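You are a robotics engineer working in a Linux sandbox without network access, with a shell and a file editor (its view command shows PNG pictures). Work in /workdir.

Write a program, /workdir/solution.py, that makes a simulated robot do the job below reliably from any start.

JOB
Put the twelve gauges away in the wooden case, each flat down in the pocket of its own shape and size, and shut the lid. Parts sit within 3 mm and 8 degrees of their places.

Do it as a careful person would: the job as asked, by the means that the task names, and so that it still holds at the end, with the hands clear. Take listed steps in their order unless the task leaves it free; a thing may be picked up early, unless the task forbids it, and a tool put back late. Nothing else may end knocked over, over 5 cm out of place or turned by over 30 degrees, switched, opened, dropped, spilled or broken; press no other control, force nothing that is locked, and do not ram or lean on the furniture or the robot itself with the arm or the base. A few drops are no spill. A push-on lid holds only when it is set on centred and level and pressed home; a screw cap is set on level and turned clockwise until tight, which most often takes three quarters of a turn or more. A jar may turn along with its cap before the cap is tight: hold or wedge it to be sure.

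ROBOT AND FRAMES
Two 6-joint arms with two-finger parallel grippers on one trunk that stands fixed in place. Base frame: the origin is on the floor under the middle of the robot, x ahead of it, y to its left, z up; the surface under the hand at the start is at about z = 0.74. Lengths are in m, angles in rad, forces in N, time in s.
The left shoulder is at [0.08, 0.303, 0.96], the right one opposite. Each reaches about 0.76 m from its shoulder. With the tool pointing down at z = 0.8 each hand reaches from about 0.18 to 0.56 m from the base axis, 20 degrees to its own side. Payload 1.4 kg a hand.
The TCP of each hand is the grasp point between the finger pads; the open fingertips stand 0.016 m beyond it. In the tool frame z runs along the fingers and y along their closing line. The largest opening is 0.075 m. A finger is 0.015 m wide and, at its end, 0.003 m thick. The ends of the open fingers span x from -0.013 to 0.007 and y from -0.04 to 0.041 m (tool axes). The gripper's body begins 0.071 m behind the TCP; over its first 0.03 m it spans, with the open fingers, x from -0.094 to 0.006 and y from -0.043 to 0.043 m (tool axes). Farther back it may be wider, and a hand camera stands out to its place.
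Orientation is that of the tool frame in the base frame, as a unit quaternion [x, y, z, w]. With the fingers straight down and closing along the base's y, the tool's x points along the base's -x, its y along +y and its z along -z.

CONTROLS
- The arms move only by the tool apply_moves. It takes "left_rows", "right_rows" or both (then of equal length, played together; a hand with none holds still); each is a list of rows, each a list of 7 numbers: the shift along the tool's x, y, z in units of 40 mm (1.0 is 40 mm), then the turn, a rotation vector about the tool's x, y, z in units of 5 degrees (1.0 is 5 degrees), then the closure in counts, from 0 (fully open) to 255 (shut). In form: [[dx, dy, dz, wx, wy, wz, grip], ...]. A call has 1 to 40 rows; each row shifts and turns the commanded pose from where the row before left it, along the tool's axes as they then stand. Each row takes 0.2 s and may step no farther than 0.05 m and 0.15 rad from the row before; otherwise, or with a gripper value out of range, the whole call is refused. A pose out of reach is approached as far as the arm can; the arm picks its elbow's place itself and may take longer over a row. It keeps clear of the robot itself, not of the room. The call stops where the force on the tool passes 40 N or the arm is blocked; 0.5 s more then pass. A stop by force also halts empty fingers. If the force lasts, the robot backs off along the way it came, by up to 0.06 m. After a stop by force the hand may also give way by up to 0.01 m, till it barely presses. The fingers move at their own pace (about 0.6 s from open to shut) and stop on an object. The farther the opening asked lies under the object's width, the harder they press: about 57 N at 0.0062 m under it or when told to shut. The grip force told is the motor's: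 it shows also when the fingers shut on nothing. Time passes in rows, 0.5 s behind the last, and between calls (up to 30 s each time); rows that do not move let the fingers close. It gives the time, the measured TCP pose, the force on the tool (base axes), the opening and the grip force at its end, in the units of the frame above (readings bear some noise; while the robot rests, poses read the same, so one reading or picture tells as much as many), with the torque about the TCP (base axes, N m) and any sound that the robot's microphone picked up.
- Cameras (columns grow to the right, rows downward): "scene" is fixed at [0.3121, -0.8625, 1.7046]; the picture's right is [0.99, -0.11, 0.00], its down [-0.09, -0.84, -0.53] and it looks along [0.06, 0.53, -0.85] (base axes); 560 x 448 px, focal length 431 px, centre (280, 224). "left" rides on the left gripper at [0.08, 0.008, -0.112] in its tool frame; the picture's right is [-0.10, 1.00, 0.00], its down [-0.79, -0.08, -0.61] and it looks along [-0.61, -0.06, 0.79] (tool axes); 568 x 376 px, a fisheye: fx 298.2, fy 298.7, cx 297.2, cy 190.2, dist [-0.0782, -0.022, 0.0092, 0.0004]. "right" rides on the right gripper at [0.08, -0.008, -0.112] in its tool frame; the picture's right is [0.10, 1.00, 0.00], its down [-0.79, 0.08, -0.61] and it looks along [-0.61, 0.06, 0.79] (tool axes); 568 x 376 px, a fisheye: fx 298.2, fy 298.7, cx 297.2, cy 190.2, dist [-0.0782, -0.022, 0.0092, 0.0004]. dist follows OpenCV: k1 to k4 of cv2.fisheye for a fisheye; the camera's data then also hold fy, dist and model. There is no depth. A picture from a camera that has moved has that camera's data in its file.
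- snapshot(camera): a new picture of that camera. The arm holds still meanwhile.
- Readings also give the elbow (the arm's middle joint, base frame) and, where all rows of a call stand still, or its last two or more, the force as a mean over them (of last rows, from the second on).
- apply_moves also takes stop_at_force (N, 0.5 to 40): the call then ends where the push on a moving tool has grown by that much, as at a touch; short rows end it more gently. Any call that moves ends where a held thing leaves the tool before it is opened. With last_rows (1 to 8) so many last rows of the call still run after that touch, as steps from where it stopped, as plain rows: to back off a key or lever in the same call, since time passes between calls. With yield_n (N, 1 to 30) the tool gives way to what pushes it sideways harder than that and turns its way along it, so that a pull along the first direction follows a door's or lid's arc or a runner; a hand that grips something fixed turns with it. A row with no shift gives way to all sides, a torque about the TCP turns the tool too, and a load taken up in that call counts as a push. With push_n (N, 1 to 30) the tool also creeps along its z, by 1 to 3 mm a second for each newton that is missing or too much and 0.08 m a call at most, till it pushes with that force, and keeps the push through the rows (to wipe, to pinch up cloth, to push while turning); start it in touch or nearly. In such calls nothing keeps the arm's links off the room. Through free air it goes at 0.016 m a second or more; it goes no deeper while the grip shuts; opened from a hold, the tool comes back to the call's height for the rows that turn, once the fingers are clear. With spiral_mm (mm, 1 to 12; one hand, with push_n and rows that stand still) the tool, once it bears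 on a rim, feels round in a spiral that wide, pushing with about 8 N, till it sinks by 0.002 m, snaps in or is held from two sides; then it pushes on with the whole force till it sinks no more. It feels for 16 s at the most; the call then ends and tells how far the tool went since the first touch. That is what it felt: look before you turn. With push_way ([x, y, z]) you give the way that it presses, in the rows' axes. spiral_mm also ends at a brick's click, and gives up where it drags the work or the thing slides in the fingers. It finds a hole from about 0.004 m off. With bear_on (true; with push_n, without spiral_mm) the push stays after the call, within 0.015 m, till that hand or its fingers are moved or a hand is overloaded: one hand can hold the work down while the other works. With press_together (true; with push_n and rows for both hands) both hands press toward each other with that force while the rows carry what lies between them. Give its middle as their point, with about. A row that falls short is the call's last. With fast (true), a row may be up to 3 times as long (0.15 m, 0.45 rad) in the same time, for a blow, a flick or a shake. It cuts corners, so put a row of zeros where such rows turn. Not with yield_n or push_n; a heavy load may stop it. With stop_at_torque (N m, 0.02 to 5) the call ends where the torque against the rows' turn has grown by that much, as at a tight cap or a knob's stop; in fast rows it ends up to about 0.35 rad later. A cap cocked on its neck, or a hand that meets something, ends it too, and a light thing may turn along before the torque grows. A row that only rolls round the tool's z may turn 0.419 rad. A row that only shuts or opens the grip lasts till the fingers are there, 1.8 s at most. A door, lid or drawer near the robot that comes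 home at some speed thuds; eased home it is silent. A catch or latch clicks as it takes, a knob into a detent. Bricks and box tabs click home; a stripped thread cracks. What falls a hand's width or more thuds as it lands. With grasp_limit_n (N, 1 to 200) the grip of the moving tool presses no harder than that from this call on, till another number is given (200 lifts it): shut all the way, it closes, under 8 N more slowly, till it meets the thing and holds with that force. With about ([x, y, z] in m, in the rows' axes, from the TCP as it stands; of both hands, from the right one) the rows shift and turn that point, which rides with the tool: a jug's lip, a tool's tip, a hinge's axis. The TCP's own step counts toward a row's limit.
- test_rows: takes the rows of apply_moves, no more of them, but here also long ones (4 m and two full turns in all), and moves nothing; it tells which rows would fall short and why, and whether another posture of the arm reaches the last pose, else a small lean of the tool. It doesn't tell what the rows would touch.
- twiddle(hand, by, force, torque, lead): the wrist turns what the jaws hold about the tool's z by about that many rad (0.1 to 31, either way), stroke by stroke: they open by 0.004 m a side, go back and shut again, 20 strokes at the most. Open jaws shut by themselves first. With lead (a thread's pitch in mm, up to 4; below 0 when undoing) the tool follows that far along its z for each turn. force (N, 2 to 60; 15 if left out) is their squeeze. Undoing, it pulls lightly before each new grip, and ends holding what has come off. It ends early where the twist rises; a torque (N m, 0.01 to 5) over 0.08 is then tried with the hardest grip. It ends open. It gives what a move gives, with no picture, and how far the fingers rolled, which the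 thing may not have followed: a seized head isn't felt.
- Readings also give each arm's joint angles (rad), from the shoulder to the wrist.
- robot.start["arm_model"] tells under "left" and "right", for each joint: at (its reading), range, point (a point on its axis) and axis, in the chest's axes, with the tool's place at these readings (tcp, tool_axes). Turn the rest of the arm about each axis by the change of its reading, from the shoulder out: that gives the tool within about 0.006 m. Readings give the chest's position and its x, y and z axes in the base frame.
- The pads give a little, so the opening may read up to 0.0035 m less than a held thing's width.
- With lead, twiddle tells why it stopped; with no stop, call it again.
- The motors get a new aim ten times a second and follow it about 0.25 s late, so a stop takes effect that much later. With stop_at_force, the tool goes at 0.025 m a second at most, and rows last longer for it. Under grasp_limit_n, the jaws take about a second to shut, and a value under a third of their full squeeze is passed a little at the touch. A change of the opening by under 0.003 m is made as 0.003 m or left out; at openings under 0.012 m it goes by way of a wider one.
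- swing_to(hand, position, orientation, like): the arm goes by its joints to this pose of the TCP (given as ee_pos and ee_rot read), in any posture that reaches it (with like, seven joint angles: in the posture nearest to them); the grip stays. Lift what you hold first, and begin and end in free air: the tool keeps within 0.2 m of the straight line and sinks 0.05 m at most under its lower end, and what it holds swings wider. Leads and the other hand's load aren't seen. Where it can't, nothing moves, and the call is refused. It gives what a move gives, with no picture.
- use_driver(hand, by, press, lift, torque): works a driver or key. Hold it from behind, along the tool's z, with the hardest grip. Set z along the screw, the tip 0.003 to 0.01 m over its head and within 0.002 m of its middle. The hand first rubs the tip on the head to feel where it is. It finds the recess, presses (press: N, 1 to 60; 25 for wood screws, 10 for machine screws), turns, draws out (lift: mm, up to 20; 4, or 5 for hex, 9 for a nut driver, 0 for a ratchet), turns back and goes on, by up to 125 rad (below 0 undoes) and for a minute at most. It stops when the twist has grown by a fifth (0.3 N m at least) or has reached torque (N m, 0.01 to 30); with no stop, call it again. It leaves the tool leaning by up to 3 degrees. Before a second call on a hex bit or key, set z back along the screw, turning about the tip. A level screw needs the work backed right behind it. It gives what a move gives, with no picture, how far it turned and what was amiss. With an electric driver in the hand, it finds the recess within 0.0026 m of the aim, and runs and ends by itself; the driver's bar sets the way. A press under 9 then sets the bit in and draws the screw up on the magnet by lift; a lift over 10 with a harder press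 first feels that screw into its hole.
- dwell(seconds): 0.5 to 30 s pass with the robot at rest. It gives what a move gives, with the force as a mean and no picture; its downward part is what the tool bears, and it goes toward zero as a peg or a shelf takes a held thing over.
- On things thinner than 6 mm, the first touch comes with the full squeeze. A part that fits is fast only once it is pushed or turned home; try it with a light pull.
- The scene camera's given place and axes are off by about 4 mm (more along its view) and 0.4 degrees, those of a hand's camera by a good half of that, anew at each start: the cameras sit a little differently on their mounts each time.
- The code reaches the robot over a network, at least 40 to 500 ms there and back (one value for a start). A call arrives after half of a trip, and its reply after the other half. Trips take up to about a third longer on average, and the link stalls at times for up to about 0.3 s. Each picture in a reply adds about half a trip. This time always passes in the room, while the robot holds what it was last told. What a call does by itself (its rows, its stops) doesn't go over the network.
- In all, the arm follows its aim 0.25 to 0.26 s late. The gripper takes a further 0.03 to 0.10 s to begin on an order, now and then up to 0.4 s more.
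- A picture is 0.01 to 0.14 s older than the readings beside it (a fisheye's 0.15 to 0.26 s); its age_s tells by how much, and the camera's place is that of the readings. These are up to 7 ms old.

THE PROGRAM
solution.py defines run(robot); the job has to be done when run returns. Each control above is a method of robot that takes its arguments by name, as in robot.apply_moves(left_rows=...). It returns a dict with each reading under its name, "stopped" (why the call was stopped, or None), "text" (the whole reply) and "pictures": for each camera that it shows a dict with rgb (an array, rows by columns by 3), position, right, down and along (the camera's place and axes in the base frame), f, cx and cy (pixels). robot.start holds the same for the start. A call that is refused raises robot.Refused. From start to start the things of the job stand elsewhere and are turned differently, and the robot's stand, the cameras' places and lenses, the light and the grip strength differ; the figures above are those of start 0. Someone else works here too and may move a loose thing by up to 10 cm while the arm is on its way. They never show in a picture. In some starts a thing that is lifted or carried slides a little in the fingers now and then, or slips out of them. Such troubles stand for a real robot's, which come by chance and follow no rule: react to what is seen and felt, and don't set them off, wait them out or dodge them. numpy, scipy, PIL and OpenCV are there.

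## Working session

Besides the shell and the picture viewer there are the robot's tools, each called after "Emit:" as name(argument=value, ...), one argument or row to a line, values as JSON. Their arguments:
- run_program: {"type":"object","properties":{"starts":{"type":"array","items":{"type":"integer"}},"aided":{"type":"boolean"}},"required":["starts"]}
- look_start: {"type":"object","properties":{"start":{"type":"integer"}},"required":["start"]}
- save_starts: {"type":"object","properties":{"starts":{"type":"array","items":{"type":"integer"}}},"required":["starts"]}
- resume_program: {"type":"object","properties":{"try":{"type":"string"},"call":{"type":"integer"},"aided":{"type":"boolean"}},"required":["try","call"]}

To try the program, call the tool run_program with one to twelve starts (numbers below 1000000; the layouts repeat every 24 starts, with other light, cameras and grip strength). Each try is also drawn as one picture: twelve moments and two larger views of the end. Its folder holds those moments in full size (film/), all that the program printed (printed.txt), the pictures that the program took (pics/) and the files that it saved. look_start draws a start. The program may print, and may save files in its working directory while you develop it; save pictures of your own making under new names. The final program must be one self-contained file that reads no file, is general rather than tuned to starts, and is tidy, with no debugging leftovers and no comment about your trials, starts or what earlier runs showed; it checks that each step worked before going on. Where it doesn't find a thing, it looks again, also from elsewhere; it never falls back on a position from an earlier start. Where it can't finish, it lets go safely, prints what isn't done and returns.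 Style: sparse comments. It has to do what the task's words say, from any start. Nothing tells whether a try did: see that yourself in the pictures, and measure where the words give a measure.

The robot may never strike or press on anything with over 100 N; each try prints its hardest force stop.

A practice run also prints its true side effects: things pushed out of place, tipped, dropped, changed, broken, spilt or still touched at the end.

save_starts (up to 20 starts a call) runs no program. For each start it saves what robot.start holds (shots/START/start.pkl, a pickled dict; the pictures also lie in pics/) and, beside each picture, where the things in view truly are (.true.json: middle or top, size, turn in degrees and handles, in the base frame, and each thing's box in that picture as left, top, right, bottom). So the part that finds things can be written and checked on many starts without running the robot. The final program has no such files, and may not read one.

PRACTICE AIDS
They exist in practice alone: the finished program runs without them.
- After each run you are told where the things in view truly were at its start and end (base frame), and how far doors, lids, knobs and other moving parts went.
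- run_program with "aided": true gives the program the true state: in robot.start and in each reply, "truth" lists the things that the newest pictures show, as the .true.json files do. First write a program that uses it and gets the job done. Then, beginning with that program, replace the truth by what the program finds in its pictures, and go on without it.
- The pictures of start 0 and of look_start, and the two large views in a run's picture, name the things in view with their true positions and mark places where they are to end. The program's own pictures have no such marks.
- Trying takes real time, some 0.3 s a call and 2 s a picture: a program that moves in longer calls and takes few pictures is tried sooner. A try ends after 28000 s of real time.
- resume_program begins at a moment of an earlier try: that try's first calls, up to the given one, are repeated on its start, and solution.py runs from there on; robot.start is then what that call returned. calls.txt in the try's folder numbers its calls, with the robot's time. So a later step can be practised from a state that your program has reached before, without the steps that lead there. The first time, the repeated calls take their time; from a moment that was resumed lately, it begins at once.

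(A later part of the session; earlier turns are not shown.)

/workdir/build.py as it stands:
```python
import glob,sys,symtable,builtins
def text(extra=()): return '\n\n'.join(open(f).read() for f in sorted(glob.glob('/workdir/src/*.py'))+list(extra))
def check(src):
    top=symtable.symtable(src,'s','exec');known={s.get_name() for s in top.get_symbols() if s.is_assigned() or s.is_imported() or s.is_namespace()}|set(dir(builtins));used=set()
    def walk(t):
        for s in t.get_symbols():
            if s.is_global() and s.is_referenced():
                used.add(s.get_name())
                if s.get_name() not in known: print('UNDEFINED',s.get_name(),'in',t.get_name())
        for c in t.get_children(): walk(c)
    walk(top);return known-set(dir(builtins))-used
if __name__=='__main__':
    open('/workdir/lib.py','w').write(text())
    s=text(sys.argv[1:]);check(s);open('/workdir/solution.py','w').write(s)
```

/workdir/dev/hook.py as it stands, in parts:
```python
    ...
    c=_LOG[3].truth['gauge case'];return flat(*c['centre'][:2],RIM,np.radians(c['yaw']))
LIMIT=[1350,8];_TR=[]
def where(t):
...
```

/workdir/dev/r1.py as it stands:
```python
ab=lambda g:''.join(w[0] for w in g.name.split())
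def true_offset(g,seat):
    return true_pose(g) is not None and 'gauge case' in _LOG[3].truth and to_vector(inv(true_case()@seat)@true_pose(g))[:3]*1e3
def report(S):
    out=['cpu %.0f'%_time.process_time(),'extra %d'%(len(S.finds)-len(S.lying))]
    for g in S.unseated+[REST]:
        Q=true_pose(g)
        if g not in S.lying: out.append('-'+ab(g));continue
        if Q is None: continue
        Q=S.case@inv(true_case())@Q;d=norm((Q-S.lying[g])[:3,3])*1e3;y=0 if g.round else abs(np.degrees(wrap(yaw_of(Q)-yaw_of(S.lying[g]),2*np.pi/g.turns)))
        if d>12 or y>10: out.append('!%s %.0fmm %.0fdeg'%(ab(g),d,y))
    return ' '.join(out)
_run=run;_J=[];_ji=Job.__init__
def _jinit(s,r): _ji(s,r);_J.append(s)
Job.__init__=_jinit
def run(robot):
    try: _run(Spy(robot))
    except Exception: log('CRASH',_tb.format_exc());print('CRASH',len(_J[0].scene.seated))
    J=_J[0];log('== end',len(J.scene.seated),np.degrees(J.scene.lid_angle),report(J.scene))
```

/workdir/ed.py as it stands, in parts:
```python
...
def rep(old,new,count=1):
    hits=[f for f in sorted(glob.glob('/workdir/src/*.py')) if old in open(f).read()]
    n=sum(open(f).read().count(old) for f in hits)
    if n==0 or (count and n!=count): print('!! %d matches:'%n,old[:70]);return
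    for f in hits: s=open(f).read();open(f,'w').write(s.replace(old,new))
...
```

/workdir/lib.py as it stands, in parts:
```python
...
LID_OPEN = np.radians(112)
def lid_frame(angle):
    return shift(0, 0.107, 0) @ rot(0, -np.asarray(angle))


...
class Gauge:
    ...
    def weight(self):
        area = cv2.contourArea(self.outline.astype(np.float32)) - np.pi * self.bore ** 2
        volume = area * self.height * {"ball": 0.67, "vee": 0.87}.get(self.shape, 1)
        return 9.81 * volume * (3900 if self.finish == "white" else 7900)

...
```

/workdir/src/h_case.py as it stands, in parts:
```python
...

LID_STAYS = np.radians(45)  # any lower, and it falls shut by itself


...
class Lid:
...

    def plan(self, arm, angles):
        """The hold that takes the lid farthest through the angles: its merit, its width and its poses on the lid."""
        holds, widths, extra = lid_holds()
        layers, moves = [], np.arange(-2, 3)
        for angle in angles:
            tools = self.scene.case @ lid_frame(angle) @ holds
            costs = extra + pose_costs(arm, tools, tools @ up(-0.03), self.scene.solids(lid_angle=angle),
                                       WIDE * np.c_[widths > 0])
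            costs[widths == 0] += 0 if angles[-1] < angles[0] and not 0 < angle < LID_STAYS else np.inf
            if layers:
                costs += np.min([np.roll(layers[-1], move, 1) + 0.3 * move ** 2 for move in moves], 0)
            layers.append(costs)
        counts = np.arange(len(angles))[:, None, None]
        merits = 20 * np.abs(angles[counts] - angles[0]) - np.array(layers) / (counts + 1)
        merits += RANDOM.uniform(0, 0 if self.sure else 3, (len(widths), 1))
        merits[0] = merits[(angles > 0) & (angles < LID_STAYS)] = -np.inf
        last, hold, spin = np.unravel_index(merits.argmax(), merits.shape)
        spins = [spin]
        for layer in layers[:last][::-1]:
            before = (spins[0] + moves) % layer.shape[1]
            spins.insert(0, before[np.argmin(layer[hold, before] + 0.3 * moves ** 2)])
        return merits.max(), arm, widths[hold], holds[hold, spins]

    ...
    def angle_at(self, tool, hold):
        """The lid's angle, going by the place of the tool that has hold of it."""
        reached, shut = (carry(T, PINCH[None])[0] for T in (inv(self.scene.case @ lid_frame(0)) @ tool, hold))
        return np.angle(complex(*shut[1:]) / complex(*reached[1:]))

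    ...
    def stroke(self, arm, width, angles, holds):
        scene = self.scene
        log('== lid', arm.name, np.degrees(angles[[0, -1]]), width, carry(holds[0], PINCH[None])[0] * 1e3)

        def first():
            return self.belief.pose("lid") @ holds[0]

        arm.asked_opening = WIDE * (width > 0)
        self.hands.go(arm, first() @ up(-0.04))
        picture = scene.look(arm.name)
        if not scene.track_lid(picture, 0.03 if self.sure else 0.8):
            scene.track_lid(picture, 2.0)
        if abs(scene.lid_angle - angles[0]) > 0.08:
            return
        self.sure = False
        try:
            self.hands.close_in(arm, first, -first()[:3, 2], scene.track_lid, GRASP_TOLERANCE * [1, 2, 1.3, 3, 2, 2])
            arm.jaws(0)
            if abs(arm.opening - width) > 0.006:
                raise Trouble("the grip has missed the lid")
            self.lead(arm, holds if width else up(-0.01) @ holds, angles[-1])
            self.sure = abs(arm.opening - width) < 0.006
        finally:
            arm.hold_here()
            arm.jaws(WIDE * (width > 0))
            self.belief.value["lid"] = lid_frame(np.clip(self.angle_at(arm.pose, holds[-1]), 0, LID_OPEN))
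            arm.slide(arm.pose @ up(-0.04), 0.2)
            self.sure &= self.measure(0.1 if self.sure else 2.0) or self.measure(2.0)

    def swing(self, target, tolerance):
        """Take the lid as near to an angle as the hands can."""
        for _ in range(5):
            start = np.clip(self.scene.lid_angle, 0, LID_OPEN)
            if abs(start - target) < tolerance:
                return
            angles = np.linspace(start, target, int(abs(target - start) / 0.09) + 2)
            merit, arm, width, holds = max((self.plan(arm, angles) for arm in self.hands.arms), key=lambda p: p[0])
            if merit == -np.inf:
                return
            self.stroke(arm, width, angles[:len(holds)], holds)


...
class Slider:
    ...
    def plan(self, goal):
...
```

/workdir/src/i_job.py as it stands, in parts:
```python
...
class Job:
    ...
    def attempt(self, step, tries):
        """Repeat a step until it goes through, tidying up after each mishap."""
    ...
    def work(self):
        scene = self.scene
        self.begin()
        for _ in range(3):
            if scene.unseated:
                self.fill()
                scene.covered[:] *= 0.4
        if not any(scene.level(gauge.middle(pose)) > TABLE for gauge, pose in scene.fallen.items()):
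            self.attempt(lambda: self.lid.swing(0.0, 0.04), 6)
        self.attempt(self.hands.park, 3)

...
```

```bash
cd /workdir && cat src/g_handling.py
```

```text
# ---------------------------------------------------------------- handling gauges

UP = np.array([0.0, 0.0, 1.0])
GRASP_TOLERANCE = np.array([0.003, 0.003, 0.002, 0.03, 0.04, 0.04])


@functools.cache
def grasps(gauge):
    """Tool poses in the gauge's frame, their widths and their risks; those of a column are alike by symmetry."""
    count, sphere = {1: 2, 2: 4}.get(gauge.turns, gauge.turns), gauge.shape == "ball"
    # Tilt and bank in degrees; millimetres by which the grasp is shallower than usual, and off the middle.
    if sphere:
        styles = [grid(np.arange(-36, 57, 4), (-25, 0, 25), 0, 0), grid((-12, 12), 0, 4, 0),
                  grid(np.arange(48, 61, 2), (-12, 0, 12), (3, 7), 0)]
    else:
        styles = [grid(np.arange(-36, 57, 4), 0, 0, 0), grid((44, 48, 52, 54, 56), 0, 4, 0),
                  grid((-40, -36, -30), 0, 2, 0 if gauge.bore else (7, 14))]
    yaws, (tilt, bank, short, off) = np.radians(np.c_[:count] * 360 / count + 30 * (count == 6)), np.hstack(styles)
    lifts = np.where(sphere, gauge.radius, 0.0215 - short / 1000 * np.cos(np.radians(tilt)))
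    tools = (flat(gauge.balance, 0, 0, yaws) @ shift(off / 1000, 0, lifts)
             @ aim(0, np.radians(tilt), np.radians(bank)) @ up(-short / 1000))
    widths = np.ptp(np.c_[-np.sin(yaws), np.cos(yaws)] @ gauge.outline.T, axis=1, keepdims=True).round(4)
    shape = (-1, 1) if sphere else (gauge.turns, -1)
    return tools.reshape(*shape, 4, 4), *(array.reshape(shape) for array in np.broadcast_arrays(widths, short / 4 + off / 7))


def pose_costs(arm, tools, before, solids, opening):
    """How awkward each tool pose is to take, coming from a pose before it; infinite where it cannot be done."""
    q, earlier = inverse(arm.side, tools), inverse(arm.side, before)
    possible = arm.reaches(q) & arm.reaches(earlier, 0.03)
    costs, opening = np.full(possible.shape, np.inf), np.broadcast_to(np.minimum(opening, WIDE), possible.shape)
    for width in np.unique(opening[possible]):
        some, space = possible & (opening == width), Space(arm, solids, width)
        gap = np.minimum(space.clearance(q[some]), space.clearance(earlier[some]) + 0.004)
        costs[some] = np.where(gap > 0, 4 * np.exp(-gap.clip(0) / 0.003), np.inf)
    low, high = arm.limits
    strain = np.exp(-np.minimum(q - low, high - q).clip(0) / 0.08).sum(-1)
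    return costs + strain + 0.3 * q[..., 4] ** 2 + 0.1 * q[..., 5] ** 2


def grasp_costs(arm, gauge, pose, solids, spare=0.018, thinning=1):
    tools, widths, risks = (array[::thinning if gauge.bore else 1] for array in grasps(gauge))
    tools = pose @ tools
    costs = risks + pose_costs(arm, tools, up(0.02) @ tools, solids, widths + spare)
    return costs + (lean_of(tools @ rot(1, -0.1)) / (0.65 if gauge.shape == "ball" else 0.52)) ** 2


def pocket_costs(arm, gauge, case, solids, thinning=1):
    return grasp_costs(arm, gauge, case @ gauge.seat, [Solid(up(-0.006 * (gauge.shape == "ball")) @ case, CASE_BOX)] + solids[1:], 0.009, thinning)


def laid(gauge, poses):
    """The poses, moved up or down till the gauge just touches the table."""
    return up(TABLE - carry(poses, gauge_hull(gauge))[..., 2].min(-1)) @ poses


def clamped(gauge, in_hand, grasp):
    """Where shut jaws leave a gauge: in their middle, square to the pads."""
    middle = up(gauge.height / 2)
    centred = in_hand @ middle
    centred[1, 3] = 0
    centred[:3, :3] = cv2.Rodrigues(np.cross((in_hand @ grasp)[:3, 1], [0, 1, 0]))[0] @ in_hand[:3, :3]
    return centred @ inv(middle)


def plausible(heights, low, high):
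    return 1 / (1 + ((heights - heights.clip(low, high)) / 0.001) ** 2) ** 2


class Hands:
    def __init__(self, scene):
        self.scene, self.belief, self.arms = scene, scene.belief, list(scene.arms.values())
        self.arm, self.kind = self.arms[0], None

    def other(self, arm):
        return self.arms[arm is self.arms[0]]

    def space(self, arm, but=()):
        held = self.scene.held
        load = load_balls(held, self.belief.value["gauge"]) if held and arm is self.arm else None
        return Space(arm, self.scene.solids(but), max(arm.opening, arm.asked_opening), load, self.other(arm).q)

    def park(self, *arms):
        for arm in arms or (self.arm, self.other(self.arm)):
            if np.abs(arm.q - PARKED[arm.side]).max() > 0.1:
                arm.travel(self.space(arm), PARKED[arm.side])

    def go(self, arm, pose, pace=1.0):
        self.park(self.other(arm))
        self.arm = arm
        arm.travel(self.space(arm), arm.solve(pose), pace)

    def viewpoints(self, arm, spots):
        """Poses to look from, how well each shows the spots, and how much it shows of the case."""
        swing, out, height, tilt, turn = grid(np.arange(-1.2, 1.1, 0.3), [0.22, 0.32, 0.42, 0.52, 0.62], [0.9, 1.04],
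                                              [-0.2, 0.15, 0.5, 0.85], [-1.5, 0, 1.5])
        q = inverse(arm.side, flat(*shoulder(arm.side)[:2], 0, arm.side * swing) @ shift(out, 0, height)
                    @ aim(0, tilt) @ rot(2, turn))
        q = q[arm.reaches(q, -0.03)]
        q = q[self.space(arm).headroom(q) > MARGIN + 0.003]
        picture, case, lid = self.scene.open_view[arm.name], self.scene.case_hulls(), self.scene.lid_hulls()
        pockets = carry(self.scene.case, np.array([gauge.seat[:3, 3] for gauge in GAUGES]))[:, :2]
        for pose in forward(arm.side, RANDOM.permutation(q)[:90]):
            picture.pose = pose @ self.belief.value[arm.camera]
            inside = (inv(self.belief.pose("lid")) @ picture.pose)[2, 3] < 0.03
            yield (arm, pose, view_quality(picture, picture.without(case), spots),
                   view_quality(picture, picture.without(lid), pockets).mean() * (1 if inside else 0.3))

    def look_from(self, arm, pose):
        arm.asked_opening = WIDE
        self.go(arm, pose)
        picture = self.scene.look(arm.name)
        self.scene.survey(picture)
        return picture

    def look_at(self, spot):
        """A picture of a spot from above, taken from another side each time."""
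        yaw, tilt, back = grid(np.arange(-6, 7) * 0.4, np.arange(-2, 4) * 0.25, [0.1, 0.14, 0.2])
        tools = shift(*spot[:2], self.scene.level(spot)) @ aim(yaw, tilt) @ shift(0.02, 0, -back)
        costs = np.array([pose_costs(arm, tools, up(-0.02) @ tools, self.scene.solids(), WIDE) + (arm is not self.arm)
                          for arm in self.arms]) + 4 * tilt ** 2 + 15 * back + RANDOM.uniform(0, 4, len(tools))
        if costs.min() == np.inf:
            return self.scene.look("scene")
        side, index = np.unravel_index(costs.argmin(), costs.shape)
        return self.look_from(self.arms[side], tools[index])

    def find_lost(self, gauge, spots):
        scene = self.scene
        for spot in spots:
            pose = scene.seek(self.look_at(spot), gauge, spot)
            log('== seek', gauge.name, pose is not None and (pose[2, 2].round(2), true_offset(gauge, inv(scene.case) @ shift(*gauge.middle(pose)) @ up(-gauge.height / 2))))
            if pose is not None:
                scene.adopt(gauge, pose)
                return

    def search(self):
        """Look for missing gauges where they were lost, all over the table, and on the case."""
        scene = self.scene
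        for gauge, place in list(scene.lost.items()):
            self.find_lost(gauge, [place] * 2)
        self.search_table()
        for gauge in scene.lost.keys() - scene.certain:
            hunches = [scene.lying[gauge][:3, 3]] if gauge in scene.lying else []
            self.find_lost(gauge, [*hunches, *carry(scene.case, np.outer([-0.1, 0, 0.1], [1, 0, 0]))])

    def search_table(self):
        """Look at the parts of the table not yet seen well, the most telling view first."""
        scene = self.scene

        def settled():
            return scene.certain.issuperset(scene.unseated)

        if settled() and all(scene.calibrated(view) for view in scene.open_view.values()):
            return
        self.park()
        scene.survey(scene.look("scene"))
        cells = np.zeros(scene.covered.shape, bool)
        cells[::3, ::3] = True
        cells &= (inset(scene.table, FLOOR) > 0.02) & (norm(np.abs(FLOOR) - shoulder(1)[:2]) < 0.74)
        views = [view for arm in self.arms for view in self.viewpoints(arm, FLOOR[cells])]
        for arm in self.arms:
            for view in sorted((view for view in views if view[0] is arm), key=lambda view: -view[3])[:3]:
                if not scene.calibrated(scene.open_view[arm.name]):
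                    self.look_from(*view[:2])
        for _ in range(12):
            gains = [np.maximum(quality.clip(0, 0.7) - scene.covered[cells], 0).sum() * min(1, 0.6 + of_case)
                     * (1 if arm is self.arm else 0.6) for arm, _, quality, of_case in views]
            if settled() or max(gains, default=0) < 8:
                return
            self.look_from(*views.pop(np.argmax(gains))[:2])

    def way_out(self, arm, tool, distance, but=()):
        """The shift by which the tool best leaves a pose, or comes to it."""
        back = -tool[:3, 2]
        ways = distance * unit(np.array([UP, back + UP, back, back - 0.35 * UP, [1, 0, 0.6]]))
        q = inverse(arm.side, shift(*ways.T) @ tool)
        gaps = np.minimum(self.space(arm, but).clearance(q), 0.012)
        sideways = np.abs(ways @ tool[:3, 1])
        return ways[np.argmax(gaps + arm.reaches(q, 0.03) - 0.5 * sideways - 0.0005 * np.arange(len(ways)))]

    def close_in(self, arm, target, away, observe, tolerance=GRASP_TOLERANCE):
        """Bring the open hand to a target that each new picture pins down better."""
        goal = target()
        for attempt in range(3):
            arm.approach(goal, unit(away) * (0.014 if attempt else 0.03), pace=0.07)
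            observe(self.scene.look(arm.name))
            miss = to_vector(inv(arm.pose) @ target())
            log('  miss', miss * 1e3)
            if np.all(np.abs(miss) < tolerance):
                return
            goal = arm.aimed @ from_vector(miss * min(1, 0.008 / norm(miss[:3])))
        if np.any(np.abs(miss) > 2 * tolerance):
            raise Trouble("the hand does not get to its place")

    def pick(self, arm, gauge, kind):
        row = np.argmin(grasp_costs(arm, gauge, self.scene.lying[gauge], self.scene.solids([gauge]))[:, kind])
        self.take(arm, gauge, *(array[row, kind] for array in grasps(gauge)[:2]))
        self.kind = kind

    def take(self, arm, gauge, grasp, width):
        scene, belief, planned, self.kind = self.scene, self.belief, self.scene.lying[gauge], None
        arm.asked_opening = WIDE
        away = self.way_out(arm, planned @ grasp, 0.03 + gauge.height / 2, [gauge])
        picture = self.look_from(arm, shift(*away) @ planned @ grasp)
        found = scene.lying.get(gauge)
        if found is None or norm((found - planned)[:3, 3]) > 0.015:
            scene.distrust(planned[:3, 3], 0.15)
            raise Trouble(f"the {gauge.name} is not where it was")
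        turn = wrap(yaw_of(found) - yaw_of(planned), 2 * np.pi / gauge.turns) * (not gauge.round)
        if abs(turn) > 0.2:
            raise Trouble(f"the {gauge.name} is turned another way")
        found = shift(*(found - planned)[:3, 3]) @ planned @ rot(2, turn)
        belief.put("gauge", found, scene.leeway(gauge, found))
        if not scene.track_gauge(picture, gauge):
            scene.lose(gauge, gauge.middle(found))
            raise Trouble(f"the {gauge.name} is not to be seen")
        arm.asked_opening = min(WIDE, width + 0.02)
        self.close_in(arm, lambda: belief.pose("gauge") @ grasp, away, lambda view: scene.track_gauge(view, gauge))
        arm.jaws(0)
        log('  grip', (arm.opening - width) * 1e3)
        if not -0.0036 < arm.opening - width < 0.002:
            scene.lose(gauge, gauge.middle(found))
            raise Trouble(f"the grip on the {gauge.name} is not its width")
        belief.put("gauge", clamped(gauge, inv(arm.pose) @ belief.pose("gauge"), grasp),
                   [0.001, 0.001, 0.0012] + [0.015 * (gauge.shape != "ball")] * 2 + [0.012 * (not gauge.round)], arm.name)
        scene.held = gauge
        scene.forget(gauge, found[:3, 3])
        arm.exert(gauge.weight * UP)
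        arm.follow(arm.solve([up(0.008) @ arm.pose, shift(*away) @ arm.pose]), 0.3)
        self.look_at_load()

    def check_grip(self):
        if self.arm.opening < 0.015:
            raise Trouble(f"the {self.scene.held.name} has slipped out")

    def look_at_load(self):
        self.check_grip()
        return self.scene.look(self.arm.name)

    def carry_to(self, pose, costs, height):
        """Take the held gauge over a place; gives that place, turned to suit the hand."""
        gauge, in_hand = self.scene.held, self.belief.value["gauge"]
        planned = grasps(gauge)[0][np.argmin(costs[:, self.kind]), self.kind]
        if gauge.shape == "ball":
            in_hand = shift(*((in_hand - inv(planned)) @ up(gauge.radius))[:3, 3]) @ inv(planned)
            self.belief.put("gauge", in_hand, [0.0015] * 3 + [0] * 3, self.arm.name)
        turn = yaw_of(planned @ in_hand)
        pose = pose @ rot(2, turn - wrap(turn, 2 * np.pi / gauge.turns))
        self.go(self.arm, self.holding(pose, height), 0.35 if gauge.shape == "ball" else 0.7)
        return pose

    def holding(self, pose, height=0.0):
        """The tool pose that has the held gauge at some height over a place."""
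        return up(height) @ pose @ inv(self.belief.value["gauge"])

    def lower(self, goal, beyond=0.0):
        self.arm.approach(goal, 0.012 * UP, beyond)

    def let_go(self):
        arm, gauge = self.arm, self.scene.held
        arm.exert()
        arm.slide(arm.pose, 0.1)
        arm.jaws(arm.opening + 0.009)
        self.scene.held = None
        arm.slide(shift(*self.way_out(arm, arm.pose, 0.028 + gauge.height / 2, [gauge])) @ arm.pose, 0.25)

    def set_down(self, spot):
        scene, arm, gauge = self.scene, self.arm, self.scene.held
        spot = self.carry_to(spot, grasp_costs(arm, gauge, spot, scene.solids(), 0.009), 0.022)
        scene.survey(self.look_at_load())
        if min(solid.distance((spot @ up(0.01))[:3, 3]) for solid in scene.solids()) < gauge.radius + 0.004:
            raise Trouble("the place on the table is taken")
        self.lower(self.holding(spot), 0.004)
        self.look_at_load()
        log('  set down', to_vector(inv(spot) @ self.belief.pose("gauge")) * 1e3, (arm.pose - arm.aimed)[2, 3] * 1e3)
        if self.belief.pose("gauge")[2, 3] > TABLE + 0.001:
            arm.slide(up(-0.006) @ arm.aimed, 0.05)
        reached = self.belief.pose("gauge")
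        scene.remember(gauge, flat(*reached[:2, 3], TABLE, yaw_of(reached)))
        self.let_go()

    def landing_costs(self, arm, gauge, landings, holds, width):
        tools = landings[:, None] @ holds
        return pose_costs(arm, tools, up(0.02) @ tools, self.scene.solids([gauge]), width + 0.009)

    def lay_down(self, landing):
        """Leave the held gauge on the table in any attitude; it will have to be looked for."""
        gauge = self.scene.held
        self.go(self.arm, self.holding(landing, 0.022), 0.7)
        self.look_at_load()
        self.lower(self.holding(landing), 0.002)
        self.let_go()
        self.scene.lose(gauge, gauge.middle(landing))

    def unload(self, spots):
        gauge, pose = self.scene.held, self.belief.pose("gauge")
        landings = laid(gauge, spots @ shift(*-gauge.middle(pose)) @ pose)
        costs = self.landing_costs(self.arm, gauge, landings, inv(pose) @ self.arm.pose, self.arm.opening)
        self.lay_down(landings[costs.argmin()])

    def turn_over(self, gauge, spots):
        """Give a toppled gauge most of a quarter turn toward its foot, or else bring it where that can be done."""
        pose = self.scene.lying[gauge]
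        axes = np.vstack([np.eye(3), -np.eye(3)])
        top = axes[np.argmax(axes @ pose[2, :3])]
        axis = max((a for a in axes if not a @ top and not (a[0] and gauge.turns == 1)),
                   key=lambda a: np.cross(top, a) @ [0.3, 0, 1])
        frame = shift(gauge.balance, 0, gauge.height / 2)
        frame[:3, :3] = np.c_[np.cross(axis, top), axis, top]
        holds, width = frame @ aim(*grid([0, np.pi], np.radians(np.arange(-36, 57, 4)))), np.ptp(gauge_hull(gauge) @ axis)
        landings = laid(gauge, np.vstack([spots[:30] @ rot(1, turn) @ inv(frame) for turn in (1.2, 0)]))
        costs = np.array([self.landing_costs(arm, gauge, pose[None], holds, width + 0.009)
                          + self.landing_costs(arm, gauge, landings, holds, width) for arm in self.arms])
        costs[:, len(landings) // 2:] += 12
        if costs.min() == np.inf:
            raise Trouble(f"the {gauge.name} cannot be turned over")
        side, landing, hold = np.unravel_index(costs.argmin(), costs.shape)
        log('== turn over', gauge.name, top, axis, landing, hold, costs.min())
        self.take(self.arms[side], gauge, holds[hold], width)
        self.lay_down(landings[landing])

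    def insert(self):
        scene, arm, gauge = self.scene, self.arm, self.scene.held
        costs = pocket_costs(arm, gauge, scene.case, scene.solids())
        seat = inv(scene.case) @ self.carry_to(scene.case @ gauge.seat, costs, gauge.depth + 0.02)
        self.look_at_load()
        for _ in range(2):
            self.lower(self.holding(scene.case @ seat, gauge.depth + 0.006))
            self.look_at_load()
            log('  rehearsal', to_vector(inv(scene.case @ seat @ up(gauge.depth + 0.006)) @ self.belief.pose("gauge")) * 1e3)
            if self.seek_pocket(seat):
                scene.seated.add(gauge)
                self.let_go()
                place = (scene.case @ seat)[:3, 3]
                if scene.sits_in_pocket(scene.look(arm.name), gauge) or scene.sits_in_pocket(self.look_at(place), gauge):
                    return
                scene.lose(gauge, place)
                break
        raise Trouble(f"the {gauge.name} does not go into its pocket")

    def seek_pocket(self, seat):
        """Lower the held gauge till it sinks in. Each landing on the edge tells how far off it has been judged."""
        scene, arm, gauge = self.scene, self.arm, self.scene.held
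        sight = unit(self.belief.relative(arm.camera, "gauge")[0][:3, 3])
        errors = 0.002 * RANDOM.standard_t(3, (500, 1)) * sight + 0.0005 * RANDOM.standard_t(3, (500, 3))
        odds = np.ones(len(errors))
        goal = arm.aimed @ inv(arm.pose) @ self.holding(scene.case @ seat, gauge.depth)
        for attempt in range(5):
            self.lower(goal, gauge.depth + 0.002)
            self.check_grip()
            scene.track_case(scene.snap(arm.name))
            place = scene.case @ seat
            miss = to_vector(inv(place) @ self.belief.pose("gauge"))
            landed = miss[:3] - errors
            propped = carry(arm.pose, FINGERTIP)[:, 2].min() < RIM + INSERT + 0.002
            fits = np.where(norm(landed[:, :2]) < PLAY, 0.8, 0.05)
            sunk = odds * fits * plausible(landed[:, 2], 0, 0.005 if propped else 0.002)
            odds = sunk + odds * (1 - fits) * plausible(landed[:, 2], gauge.depth - 0.002, gauge.depth)
            log('  down', attempt, miss * 1e3, true_offset(gauge, seat), propped, '%.2f' % (sunk.sum() / odds.sum()))
            if sunk.sum() > 0.8 * odds.sum() or gauge.shape == "ball" and norm(miss[:3] / [0.005, 0.005, 0.012]) < 1:
                return True
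            miss[:2] -= errors[np.argmax((norm(errors[:, None, :2] - errors[:, :2]) < PLAY) @ odds), :2]
            miss[2] = max(miss[2] - gauge.depth - 0.002, 0)
            correction = from_vector(-miss * [0.7, 0.7, 0.7, 0.3, 0.3, 0.7])
            goal = place @ correction @ inv(place) @ up(gauge.depth + 0.002) @ arm.aimed
        return False

    def back_off(self):
        """Open the hand and take it clear of whatever it is near."""
        arm = self.arm
        arm.exert()
        arm.hold_here()
        if arm.opening > arm.asked_opening + 0.004:
            arm.jaws(arm.opening + 0.014)
        if self.space(arm).headroom(arm.q[None])[0] < 0.011:
            arm.slide(shift(*self.way_out(arm, arm.pose, 0.035)) @ arm.pose)
```

```bash
cd /workdir && cat ed.py && cat > e5.py <<'EOF'
from ed import *
rep('src/h_case.py','''LID_STAYS = np.radians(45)  # any lower, and it falls shut by itself
''','''LID_STAYS, LID_FALLS = np.radians([45, 27])
''')
rep('src/h_case.py','def plan(self, arm, angles):','def plan(self, arm, angles, may_fall):')
rep('src/h_case.py','''            costs[widths == 0] += 0 if angles[-1] < angles[0] and not 0 < angle < LID_STAYS else np.inf
''','''            if angles[-1] > angles[0] or angle < LID_STAYS:
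                costs[widths == 0] += 20 if may_fall else np.inf
''')
rep('src/h_case.py','merits[(angles > 0) & (angles < LID_STAYS)]','merits[(angles > LID_FALLS * may_fall) & (angles < LID_STAYS)]')
rep('src/h_case.py','''            self.belief.value["lid"] = lid_frame(np.clip(self.angle_at(arm.pose, holds[-1]), 0, LID_OPEN))
''','''            reached = min(self.angle_at(arm.pose, holds[-1]), LID_OPEN)
            self.belief.value["lid"] = lid_frame(reached * (reached > LID_FALLS))
''')
rep('src/h_case.py','''    def swing(self, target, tolerance):
        """Take the lid as near to an angle as the hands can."""''','''    def swing(self, target, tolerance, may_fall=False):
        """Take the lid as near to an angle as the hands can; if it may fall, leave the last bit to its weight."""''')
rep('src/h_case.py','''            merit, arm, width, holds = max((self.plan(arm, angles) for arm in self.hands.arms), key=lambda p: p[0])
''','''            plans = [self.plan(arm, angles, may_fall) for arm in self.hands.arms]
            merit, arm, width, holds = max(plans, key=lambda plan: plan[0])
''')
rep('src/i_job.py','''            self.attempt(lambda: self.lid.swing(0.0, 0.04), 6)
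''','''            self.attempt(lambda: self.lid.swing(0.0, 0.04), 5)
            self.attempt(lambda: self.lid.swing(0.0, 0.04, may_fall=True), 5)
''')
EOF
python3 e5.py && python3 build.py dev/hook.py dev/r1.py && time python3 mock.py 19 21 && grep -E "== lid" runs/mock_19/log.txt runs/mock_21/log.txt
```

```text
import glob
def rep(old,new,count=1):
    hits=[f for f in sorted(glob.glob('/workdir/src/*.py')) if old in open(f).read()]
    n=sum(open(f).read().count(old) for f in hits)
    if n==0 or (count and n!=count): print('!! %d matches:'%n,old[:70]);return
    for f in hits: s=open(f).read();open(f,'w').write(s.replace(old,new))
def cut(a,b,new):
    """replace from a up to (not including) b; b None = end of file"""
    hits=[f for f in sorted(glob.glob('/workdir/src/*.py')) if a in open(f).read()]
    if len(hits)!=1: print('!! %d files:'%len(hits),a[:70]);return
    s=open(hits[0]).read();i=s.index(a);j=len(s) if b is None else s.index(b,i+1);open(hits[0],'w').write(s[:i]+new+s[j:])
!! 0 matches: src/h_case.py
!! 0 matches: src/h_case.py
!! 0 matches: src/h_case.py
!! 0 matches: src/h_case.py
!! 0 matches: src/h_case.py
!! 0 matches: src/h_case.py
!! 0 matches: src/h_case.py
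!! 0 matches: src/i_job.py
19 seated 12 lid 46 off 0 t 844 pics 111 cpu 43 moves 15 lid 3 slide 0 troubles 0 
21 seated 12 lid 46 off 11 t 1047 pics 132 cpu 98 moves 17 lid 3 slide 2 troubles 0 
runs/mock_19/log.txt:   2.0 == lid right [112 46] 0.05 [0 -224 14]
runs/mock_19/log.txt:  79.9 == lid right [46 112] 0.05 [0 -224 14]
runs/mock_19/log.txt: 804.5 == lid right [112 46] 0.05 [0 -224 14]
runs/mock_21/log.txt:  19.3 == lid right [112 46] 0.04 [153 -150 20]
runs/mock_21/log.txt:  86.6 == lid right [46 112] 0.04 [153 -150 20]
runs/mock_21/log.txt:1001.4 == lid left [111 45] 0.04 [153 -150 20]
real	1m40.531s
user	2m17.744s
sys	0m4.005s
```

```bash
cd /workdir && cat src/e_scene.py
```

```text
# ---------------------------------------------------------------- what is where

@dataclass(eq=False)
class Find:
    """Something on the table, with the evidence for each gauge that it may be."""
    votes: dict
    poses: dict
    weight: float = 0.0
    sharpest: float = 0.0

    @property
    def best(self):
        return max(self.votes, key=self.votes.get)

    @property
    def place(self):
        return self.poses[self.best][:3, 3]

    def add(self, matches, weight):
        for match in {match.gauge: match for match in reversed(matches)}.values():
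            self.votes[match.gauge] = self.votes.get(match.gauge, 0) + weight * match.score
            if weight > 0.7 * self.sharpest or match.gauge not in self.poses:
                self.poses[match.gauge] = match.pose
        self.weight += weight
        self.sharpest = max(0.8 * self.sharpest, weight)


class Scene:
    def __init__(self, robot):
        self.robot = robot
        self.belief = Belief()
        self.arms = {name: Arm(robot, name, self.belief) for name in SIDES}
        self.mounts, self.finger_fits = {}, dict.fromkeys(SIDES, 0)
        self.finds, self.lying, self.certain, self.seated, self.held = [], {}, set(), set(), None
        self.lost, self.fallen = {}, {}
        self.table_votes, self.covered = np.zeros((2, *FLOOR.shape[:2]))
        self.table, self.open_view = None, {}
        pictures = robot.start["pictures"]
        self.belief.put("scene camera", camera_pose(pictures["scene"]), [0.003, 0.003, 0.006, 0.005, 0.005, 0.005])
        for name, arm in self.arms.items():
            self.mounts[name] = inv(forward(arm.side, arm.reading)) @ camera_pose(pictures[name])
            self.belief.put(arm.camera, self.mounts[name], [0.0014, 0.0014, 0.0028, 0.004, 0.004, 0.004], name)
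        for name in ("case", "room"):
            self.belief.put(name, np.eye(4), np.zeros(6))
        self.belief.put("lid", lid_frame(LID_OPEN), [0, 0, 0, 0.04, 0, 0], "case")

    @property
    def case(self):
        return self.belief.pose("case")

    @property
    def lid_angle(self):
        lid = self.belief.value["lid"]
        return np.arctan2(lid[1, 2], lid[1, 1])

    @property
    def unseated(self):
        return [gauge for gauge in GAUGES if gauge not in self.seated]

    def poses(self, case):
        return self.lying | {gauge: case @ gauge.seat for gauge in GAUGES if gauge in self.seated}

    def solids(self, but=(), case=None, lid_angle=None):
        """The obstacles as they are, or as they would be with the case or its lid moved."""
        case = self.case if case is None else case
        lowered = up(INSERT * any(gauge in self.fallen for gauge in but)) @ case
        return [*case_solids(lowered, self.lid_angle if lid_angle is None else lid_angle), self.walls()] + [
            Solid(pose, gauge.box, gauge.round) for gauge, pose in self.poses(case).items() if gauge not in but]

    def gauge_hulls(self, but=()):
        poses = self.poses(self.case) | ({self.held: self.belief.pose("gauge")} if self.held else {})
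        return [carry(pose, gauge_hull(gauge)) for gauge, pose in poses.items() if gauge not in but]

    def lid_hulls(self):
        return list(carry(self.belief.pose("lid"), np.array(lid_hulls())))

    def case_hulls(self):
        tiles = [corners((x - 0.055, y - 0.0525, -0.032), (x + 0.055, y + 0.0525, 0))
                 for x in (-0.11, 0, 0.11) for y in (-0.0525, 0.0525)]
        return list(carry(self.case, np.array(tiles))) + self.lid_hulls()

    def snap(self, camera):
        if camera in self.arms:
            self.arms[camera].settle()
        return self.develop(camera, self.robot.snapshot(camera=camera)["pictures"][camera])

    def develop(self, camera, data):
        picture = Picture(camera + " camera", data)
        hulls = []
        for name, arm in self.arms.items():
            if name == camera:
                self.belief.read(name, inverse(arm.side, picture.pose @ inv(self.mounts[name])))
                if arm.opening > WIDE - 0.0005 and self.finger_fits[name] < 2:
                    self.track_fingers(picture, arm)
                hulls += [carry(arm.pose, part) for part in hand_hulls(arm.side, arm.opening)]
            else:
                hulls += [at + size * BALL for at, size in zip(*arm_balls(arm.side, arm.q, arm.opening))]
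        if camera == "scene":
            hulls += [solid.corners() for solid in TRUNK]
        picture.pose = self.belief.pose(picture.camera)
        picture.clear = picture.without(hulls)
        picture.balance()
        if camera in self.arms and (camera not in self.open_view or self.arms[camera].opening > WIDE - 0.002):
            self.open_view[camera] = copy.copy(picture)
        return picture

    def expect(self, picture, name):
        T, H = self.belief.relative(name, picture.camera)
        return T, H @ self.belief.P @ H.T

    def calibrated(self, picture):
        return np.trace(self.expect(picture, "case")[1][3:, 3:]) < 0.03 ** 2

    def accept(self, picture, name, fit, slack=np.zeros((6, 6))):
        H = self.belief.relative(name, picture.camera)[1]
        room = self.belief.pose("room")
        self.belief.correct(fit.root @ H, fit.evidence, np.eye(6) + fit.root @ slack @ fit.root.T)
        picture.pose = self.belief.pose(picture.camera)
        drift = self.belief.pose("room") @ inv(room)
        for poses in [self.lying, self.fallen] + [find.poses for find in self.finds]:
            poses.update({gauge: drift @ pose for gauge, pose in poses.items()})

    def track_fingers(self, picture, arm):
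        edges = open_hand_edges(arm.side)
        fit = fit_edges(picture, picture.clear, lambda eye: edges, *self.expect(picture, arm.name), (18, 10, 6, 3, 2))
        if fit.share > 0.8:
            self.accept(picture, arm.name, fit)
            self.finger_fits[arm.name] += 1

    def fit_case(self, picture, doubt=np.zeros(6)):
        T, prior = self.expect(picture, "case")
        prior = prior + np.diag(doubt ** 2)
        mask = picture.without(self.gauge_hulls() + self.lid_hulls())
        fit = fit_edges(picture, mask, case_edges, T, prior, (8, 4, 2.5, 2))
        if fit.share < 0.7 and fit.visible > 30:
            votes = felt_votes(picture, picture.clear)
            count = 16 if doubt.any() else 4
            firsts = np.random.default_rng(0).multivariate_normal(np.zeros(6), prior, count)
            for first in firsts * np.minimum(np.c_[:count] / 2, 1):
                rough = fit_felt(picture, votes, T, prior, first)
                again = fit_edges(picture, picture.clear, case_edges, T, prior, (8, 6, 4, 2.5, 2), rough)
                fit = max(fit, again, key=lambda f: f.matched * f.share)
                if fit.share > 0.7:
                    break
        return fit

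    def track_case(self, picture):
        fit = self.fit_case(picture)
        good = fit.matched > 35 and fit.share > 0.5
        if not good and fit.visible > 150:
            fit = self.fit_case(picture, on_table(0.04, 0.15))
            good = fit.matched > 100 and fit.share > 0.55
            self.belief.loosen("case", on_table(0.04, 0.15) * good)
        if good:
            self.accept(picture, "case", fit)
        return good

    def find_case(self, pictures):
        guess = guess_case(sum(seen_from_above(p, felt_votes(p, p.clear), RIM) for p in pictures))
        scores = []
        for pose in (guess, guess @ rot(2, np.pi)):
            self.belief.put("case", pose, on_table(0.03, 0.15))
            scores.append(sum(self.fit_case(picture).matched for picture in pictures))
        self.belief.put("case", guess @ rot(2, np.pi * np.argmax(scores)), on_table(0.03, 0.15))
        self.belief.put("room", np.eye(4), np.zeros(6), "case")
        self.belief.attach("room", None)
        return any([self.track_case(picture) for picture in pictures])

    def track_lid(self, picture, doubt=0.0):
        """Measure the lid's angle, which may have changed by up to `doubt`."""
        T, prior = self.expect(picture, "lid")
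        count, angle = int(30 + 300 * min(doubt, 0.8)), self.lid_angle
        firsts = 1.3 * RANDOM.multivariate_normal(np.zeros(6), prior, count)
        firsts[:, 3] += angle - np.linspace(max(angle - doubt, 0), min(angle + doubt, LID_OPEN), count)
        prior[3, 3] += doubt ** 2
        fit = functools.partial(fit_edges, picture, picture.clear, lid_edges, T, prior)
        rough = sorted((fit((6,), first) for first in [np.zeros(6), *firsts]), key=by_score)
        best = max((fit((4, 2.5, 2), f.deviation) for f in rough[-8:]),
                   key=lambda f: f.score - 500 * max(abs(angle - f.deviation[3] - LID_OPEN / 2) - LID_OPEN / 2 - 0.02, 0))
        good = best.matched > 25 and best.share > 0.35
        if good:
            self.belief.loosen("lid", [0, 0, 0, doubt, 0, 0])
            self.accept(picture, "lid", best, np.diag(np.square([0.001] * 3 + [0.006] * 3)))
        return good

    def level(self, point):
        """The height of what a thing at this place lies on."""
        if inset(rectangle(0.33, 0.21), carry(inv(self.case), point[None])[0]) < 0:
            return TABLE
        return RIM + (INSERT if self.lid_angle > 0.3 else LID_BOX[1][2])

    def gauge_fitter(self, picture, gauge, pose):
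        eye, level = picture.pose[:3, 3], self.level(gauge.middle(pose))
        hulls = self.gauge_hulls([gauge, REST]) + (self.case_hulls() if level == TABLE else self.lid_hulls())
        mask = picture.without([hull for hull in hulls if norm(hull - eye).min() < norm(pose[:3, 3] - eye)
                                and hull[:, 2].max() > pose[2, 3] + 0.005 and not self.held])
        sunk = level + 0.001 if TABLE < level > pose[2, 3] + 0.003 else 0
        return functools.partial(fit_edges, picture, mask, functools.partial(edges_above, gauge, pose, sunk),
                                 inv(picture.pose) @ pose)

    def track_gauge(self, picture, gauge):
        """Fit a gauge where it is expected or, failing that, some strides away."""
        pose, prior = self.belief.pose("gauge"), self.expect(picture, "gauge")[1]
        fit = self.gauge_fitter(picture, gauge, pose)
        best, doubt = fit(prior, (5, 3, 2, 1.5)), 0
        strides, steps, lead = np.c_[0.0045 * pose[:2, :3], np.zeros((2, 3))], grid(range(-2, 3), range(-2, 3)), 0.15
        if self.held:
            swivel = adjoint(inv(self.belief.value["gauge"]) @ shift(*PINCH))[:, 4] * 0.12 * (gauge.shape != "ball")
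            strides, steps, lead = np.array([[*-0.004 * pose[2, :3], 0, 0, 0], swivel]), grid(range(3), range(-2, 3)), 0.3
        if best.share < 1 - lead:
            wider = 4 * strides.T @ strides
            rough = sorted((fit(prior + wider, (6,), first) for first in np.column_stack(steps) @ strides), key=by_score)
            far = max((fit(prior + wider, (4, 2, 1.5), f.deviation) for f in rough[-5:]), key=by_score)
            if far.share > best.share + lead and far.score > best.score:
                best, doubt = far, wider
        good = best.share > 0.5 and best.matched > 5
        if good:
            self.belief.loosen("gauge", doubt)
            sight = (inv(pose) @ picture.pose)[:3, 3]
            slack = np.diag(np.square([0.0002] * 3 + [0.025, 0.025, 0.012]))
            slack[:3, :3] += 0.02 ** 2 * np.outer(sight, sight)
            self.accept(picture, "gauge", best, slack)
        return good

    def sits_in_pocket(self, picture, gauge):
        self.belief.put("gauge", gauge.seat, on_table(0.001, 0.02 * (not gauge.round), 0.0004), "case")
        fit = self.gauge_fitter(picture, gauge, self.case @ gauge.seat)(self.expect(picture, "gauge")[1], (5, 3, 2, 1.5))
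        log('  SITS', gauge.name, '%.2f %d' % (fit.share, fit.visible), fit.deviation * 1e3, true_offset(gauge, gauge.seat))
        return fit.share > 0.52

    def leeway(self, gauge, pose):
        """Covariance of a lying gauge's pose; on the open table it lies flat."""
        beside_case = Solid(self.case, CASE_BOX).distance(gauge.middle(pose)) < gauge.radius
        free = beside_case or self.level(gauge.middle(pose)) > TABLE
        rise = 0.005 if free else 0.003 * (gauge.shape == "ball" and pose[2, 3] > TABLE + 0.004)
        turns = np.array([0.15 * free, 0.15 * free, 0.1 * (not gauge.round or pose[2, 2] < 0.5)]) * (gauge.shape != "ball")
        root = adjoint(inv(pose) @ shift(*gauge.middle(pose))) * [0.004, 0.004, rise, *turns]
        return root @ root.T

    def seek(self, picture, gauge, spot):
        """Look around a spot for a dropped gauge, which may lie anyhow."""
        hulls = self.gauge_hulls([gauge]) + self.lid_hulls() * int(self.lid_angle > 0.3)
        finishes = finish_maps(picture).clip(0, 0.3) - felt_map(picture)
        evidence = gauge_evidence(picture, picture.without(hulls), finishes)
        start = shift(*spot[:2], self.level(spot))
        near_case = Solid(self.case, CASE_BOX).distance(start[:3, 3]) < 0.06
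        reach = int(min(0.11 * picture.focal[0] / norm((picture.pose - start)[:3, 3]), 135))
        loose = np.array([(layer + cv2.dilate(layer, disc(3))) / 2 + 0.15 * (layer != 0) for layer in evidence], np.float32)
        matches = [match_gauge(picture, loose, gauge, start @ pose, reach) for pose in attitudes(gauge, near_case)]
        found = []
        for match in sorted(matches, key=by_score)[-20:]:
            middle = gauge.middle(match.pose)
            moved = picture.ground(picture.pixels(middle[None])[0], middle[2] - start[2, 3] + self.level(middle))
            pose = match_gauge(picture, loose, gauge, shift(*moved - middle) @ match.pose, 5).pose
            fit = self.gauge_fitter(picture, gauge, pose)(2 * self.leeway(gauge, pose), (7, 5, 3, 2, 1.5))
            match = match_gauge(picture, evidence, gauge, pose @ from_vector(fit.deviation), 1)
            match.score *= 1 + 0.15 * (match.pose[2, 2] > 0.99)
            log('    seek %.2f %.2f %.5f' % (fit.share, match.share, match.score), match.pose[2, :3], gauge.middle(match.pose) * 1e3)
            if fit.share > 0.55 and match.share > 0.28:
                found.append(match)
        return max(found, key=by_score).pose if found else None

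    def adopt(self, gauge, pose):
        """Take note of how a dropped gauge has been found to lie."""
        self.forget(gauge, pose[:3, 3])
        off = inv(self.case @ gauge.seat) @ pose
        turn = wrap(yaw_of(off), 2 * np.pi / gauge.turns) * (not gauge.round)
        if norm(off[:2, 3]) < 0.003 and off[2, 3] < 0.004 and off[2, 2] > 0.995 and abs(turn) < 0.1:
            self.seated.add(gauge)
        elif pose[2, 2] > 0.995 and pose[2, 3] < TABLE + 0.004:
            self.remember(gauge, flat(*pose[:2, 3], TABLE, yaw_of(pose)))
        else:
            self.lying[gauge] = self.fallen[gauge] = pose
            self.certain.add(gauge)

    def lose(self, gauge, place):
        self.forget(gauge, place)
        self.seated.discard(gauge)
        self.lost[gauge] = place
        self.distrust(place, 1.0 if gauge.round else 0.3)

    def look(self, camera):
        picture = self.snap(camera)
        self.track_case(picture)
        if self.held and self.belief.parent["gauge"] == camera:
            self.belief.loosen("gauge", [0.0003, 0.0003, 0.0005] + [0.003] * 3)
            self.track_gauge(picture, self.held)
        return picture

    def map_table(self, picture, mask):
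        smooth = cv2.blur(picture.rgb, (3, 3))
        votes = np.where(is_table(smooth), smooth[..., 2] > 0.7 * TABLE_COLOUR[2], -0.7) * mask
        eye = picture.pose[:3, 3]
        steep = norm(FLOOR - eye[:2]) < 2 * (eye[2] - TABLE)
        self.table_votes += seen_from_above(picture, votes.astype(np.float32), TABLE) * steep
        region = cv2.morphologyEx((self.table_votes > 0.3).astype(np.uint8), cv2.MORPH_OPEN, disc(3))
        labels = cv2.connectedComponents(region)[1]
        beside_case = labels[(norm(FLOOR - self.case[:2, 3]) < 0.25) & (labels > 0)]
        if len(beside_case):
            hull = cv2.convexHull(FLOOR[np.isin(labels, beside_case)].astype(np.float32))
            self.table = cv2.approxPolyDP(hull, 0.005, True)[:, 0].astype(float)

    def walls(self):
        """Walls may stand just beyond the table and the robot's own space."""
        around = [pose[:2, 3] + polygon(0.06, 6) for pose in self.lying.values()]
        floor = np.vstack([self.table, corners((-0.25, -0.42), (0.35, 0.42)), *around]).astype(np.float32)
        return Walls(widened(cv2.convexHull(floor)[:, 0].astype(float), 0.06))

    def survey(self, picture):
        """Bring the list of things on the table up to date with a picture."""
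        picture.pose = self.belief.pose(picture.camera)
        if not self.calibrated(picture):
            return
        mask = picture.without(self.case_hulls() + self.gauge_hulls(self.lying.keys() - self.fallen.keys()))
        self.map_table(picture, mask)
        self.covered = np.maximum(self.covered, view_quality(picture, mask, FLOOR.reshape(-1, 2)).reshape(self.covered.shape))
        busy = (picture.edges[0] > 0.9) & mask
        rows, columns = np.nonzero(busy)
        self.finds = [find for find in self.finds if not seen_bare(picture, mask, busy, find)]
        busy[rows, columns] = inset(self.table, picture.ground(np.c_[columns, rows], TABLE)) > 0.012
        wanted = [gauge for gauge in (*GAUGES, REST) if gauge not in {*self.seated, *self.fallen, self.held}]
        for matches in recognise(picture, gauge_evidence(picture, mask, finish_maps(picture)), busy, wanted):
            best = matches[0]
            near = [find for find in self.finds if (find.best is REST) == (best.gauge is REST)
                    and norm(find.place[:2] - best.pose[:2, 3]) < max(0.024, best.gauge.radius)]
            if not near:
                self.finds.append(Find({}, {}))
            shape = silhouette(picture, best.gauge, best.pose)
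            visible = mask[shape].sum() / (shape.sum() + 1)
            weight = best.share * visible ** 4 / max(norm((picture.pose - best.pose)[:3, 3]), 0.15) * picture.focal[0]
            (near or self.finds)[-1].add(matches, weight / 1000)
        self.name_finds(wanted)

    def name_finds(self, wanted):
        votes = np.array([[find.votes.get(gauge, 0) / (find.weight + 0.1) for gauge in wanted] for find in self.finds])
        self.lying, self.certain = dict(self.fallen), set(self.fallen)
        for row, column in zip(*linear_sum_assignment(votes.reshape(-1, len(wanted)), True)):
            if votes[row, column] > 0.7 * votes[row].max():
                self.lying[wanted[column]] = self.finds[row].poses[wanted[column]]
                if self.finds[row].weight > 0.35:
                    self.certain.add(wanted[column])

    def remember(self, gauge, pose):
        self.finds.append(Find({gauge: 1.0}, {gauge: pose}, 1.0))
        self.lying[gauge] = pose
        self.certain.add(gauge)

    def forget(self, gauge, place):
        self.finds = [find for find in self.finds if find.best is REST or norm((find.place - place)[:2]) > 0.024]
        for known in (self.lying, self.fallen, self.lost):
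            known.pop(gauge, None)
        self.certain.discard(gauge)

    def distrust(self, place, radius):
        self.covered[norm(FLOOR - place[:2]) < radius] = 0


def view_quality(picture, mask, spots):
    """From 0 to 1: how well a gauge at each spot on the table would show."""
    points = raised(spots, TABLE + 0.012)
    sight = picture.pose[:3, 3] - points
    scale = picture.focal[0] / norm(sight)
    u, v = np.clip(picture.pixels(points), 0, np.array(mask.shape[::-1]) - 1).astype(int).T
    room = cv2.distanceTransform(mask, cv2.DIST_L2, 3)[v, u] / scale
    return np.clip(room / 0.015 - 0.6, 0, 1) * np.clip(scale * unit(sight)[:, 2] / 700, 0, 1)


def seen_bare(picture, mask, busy, find):
    shape = cv2.dilate(silhouette(picture, find.best, find.poses[find.best]).astype(np.uint8), disc(3)) > 0
    return shape.sum() > 250 and mask[shape].mean() > 0.85 and busy[shape].sum() < 0.5 * np.sqrt(shape.sum())
```

```bash
cd /workdir && sed -i "s#rep('src/[a-z_]*.py',#rep(#" e5.py && python3 e5.py && sed -i 's/LIMIT=\[1350,8\]/LIMIT=[1900,14]/' dev/hook.py && python3 build.py dev/hook.py dev/r1.py && time python3 mock.py 19 21 && grep -E "== lid" runs/mock_19/log.txt runs/mock_21/log.txt
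```

```text
19 seated 12 lid 0 off 0 t 879 pics 115 cpu 44 moves 15 lid 4 slide 0 troubles 0 
21 seated 12 lid 0 off 11 t 1077 pics 136 cpu 97 moves 17 lid 4 slide 2 troubles 0 
runs/mock_19/log.txt:   2.0 == lid right [112 46] 0.05 [0 -224 14]
runs/mock_19/log.txt:  79.9 == lid right [46 112] 0.05 [0 -224 14]
runs/mock_19/log.txt: 804.5 == lid right [112 46] 0.05 [0 -224 14]
runs/mock_19/log.txt: 840.5 == lid right [46 0] 0.0 [140 -195 58]
runs/mock_21/log.txt:  19.3 == lid right [112 46] 0.04 [153 -150 20]
runs/mock_21/log.txt:  86.6 == lid right [46 112] 0.04 [153 -150 20]
runs/mock_21/log.txt:1001.4 == lid left [111 45] 0.04 [153 -150 20]
runs/mock_21/log.txt:1042.6 == lid left [46 9] 0.04 [150 -197 20]
real	1m38.838s
user	2m18.333s
sys	0m3.684s
```

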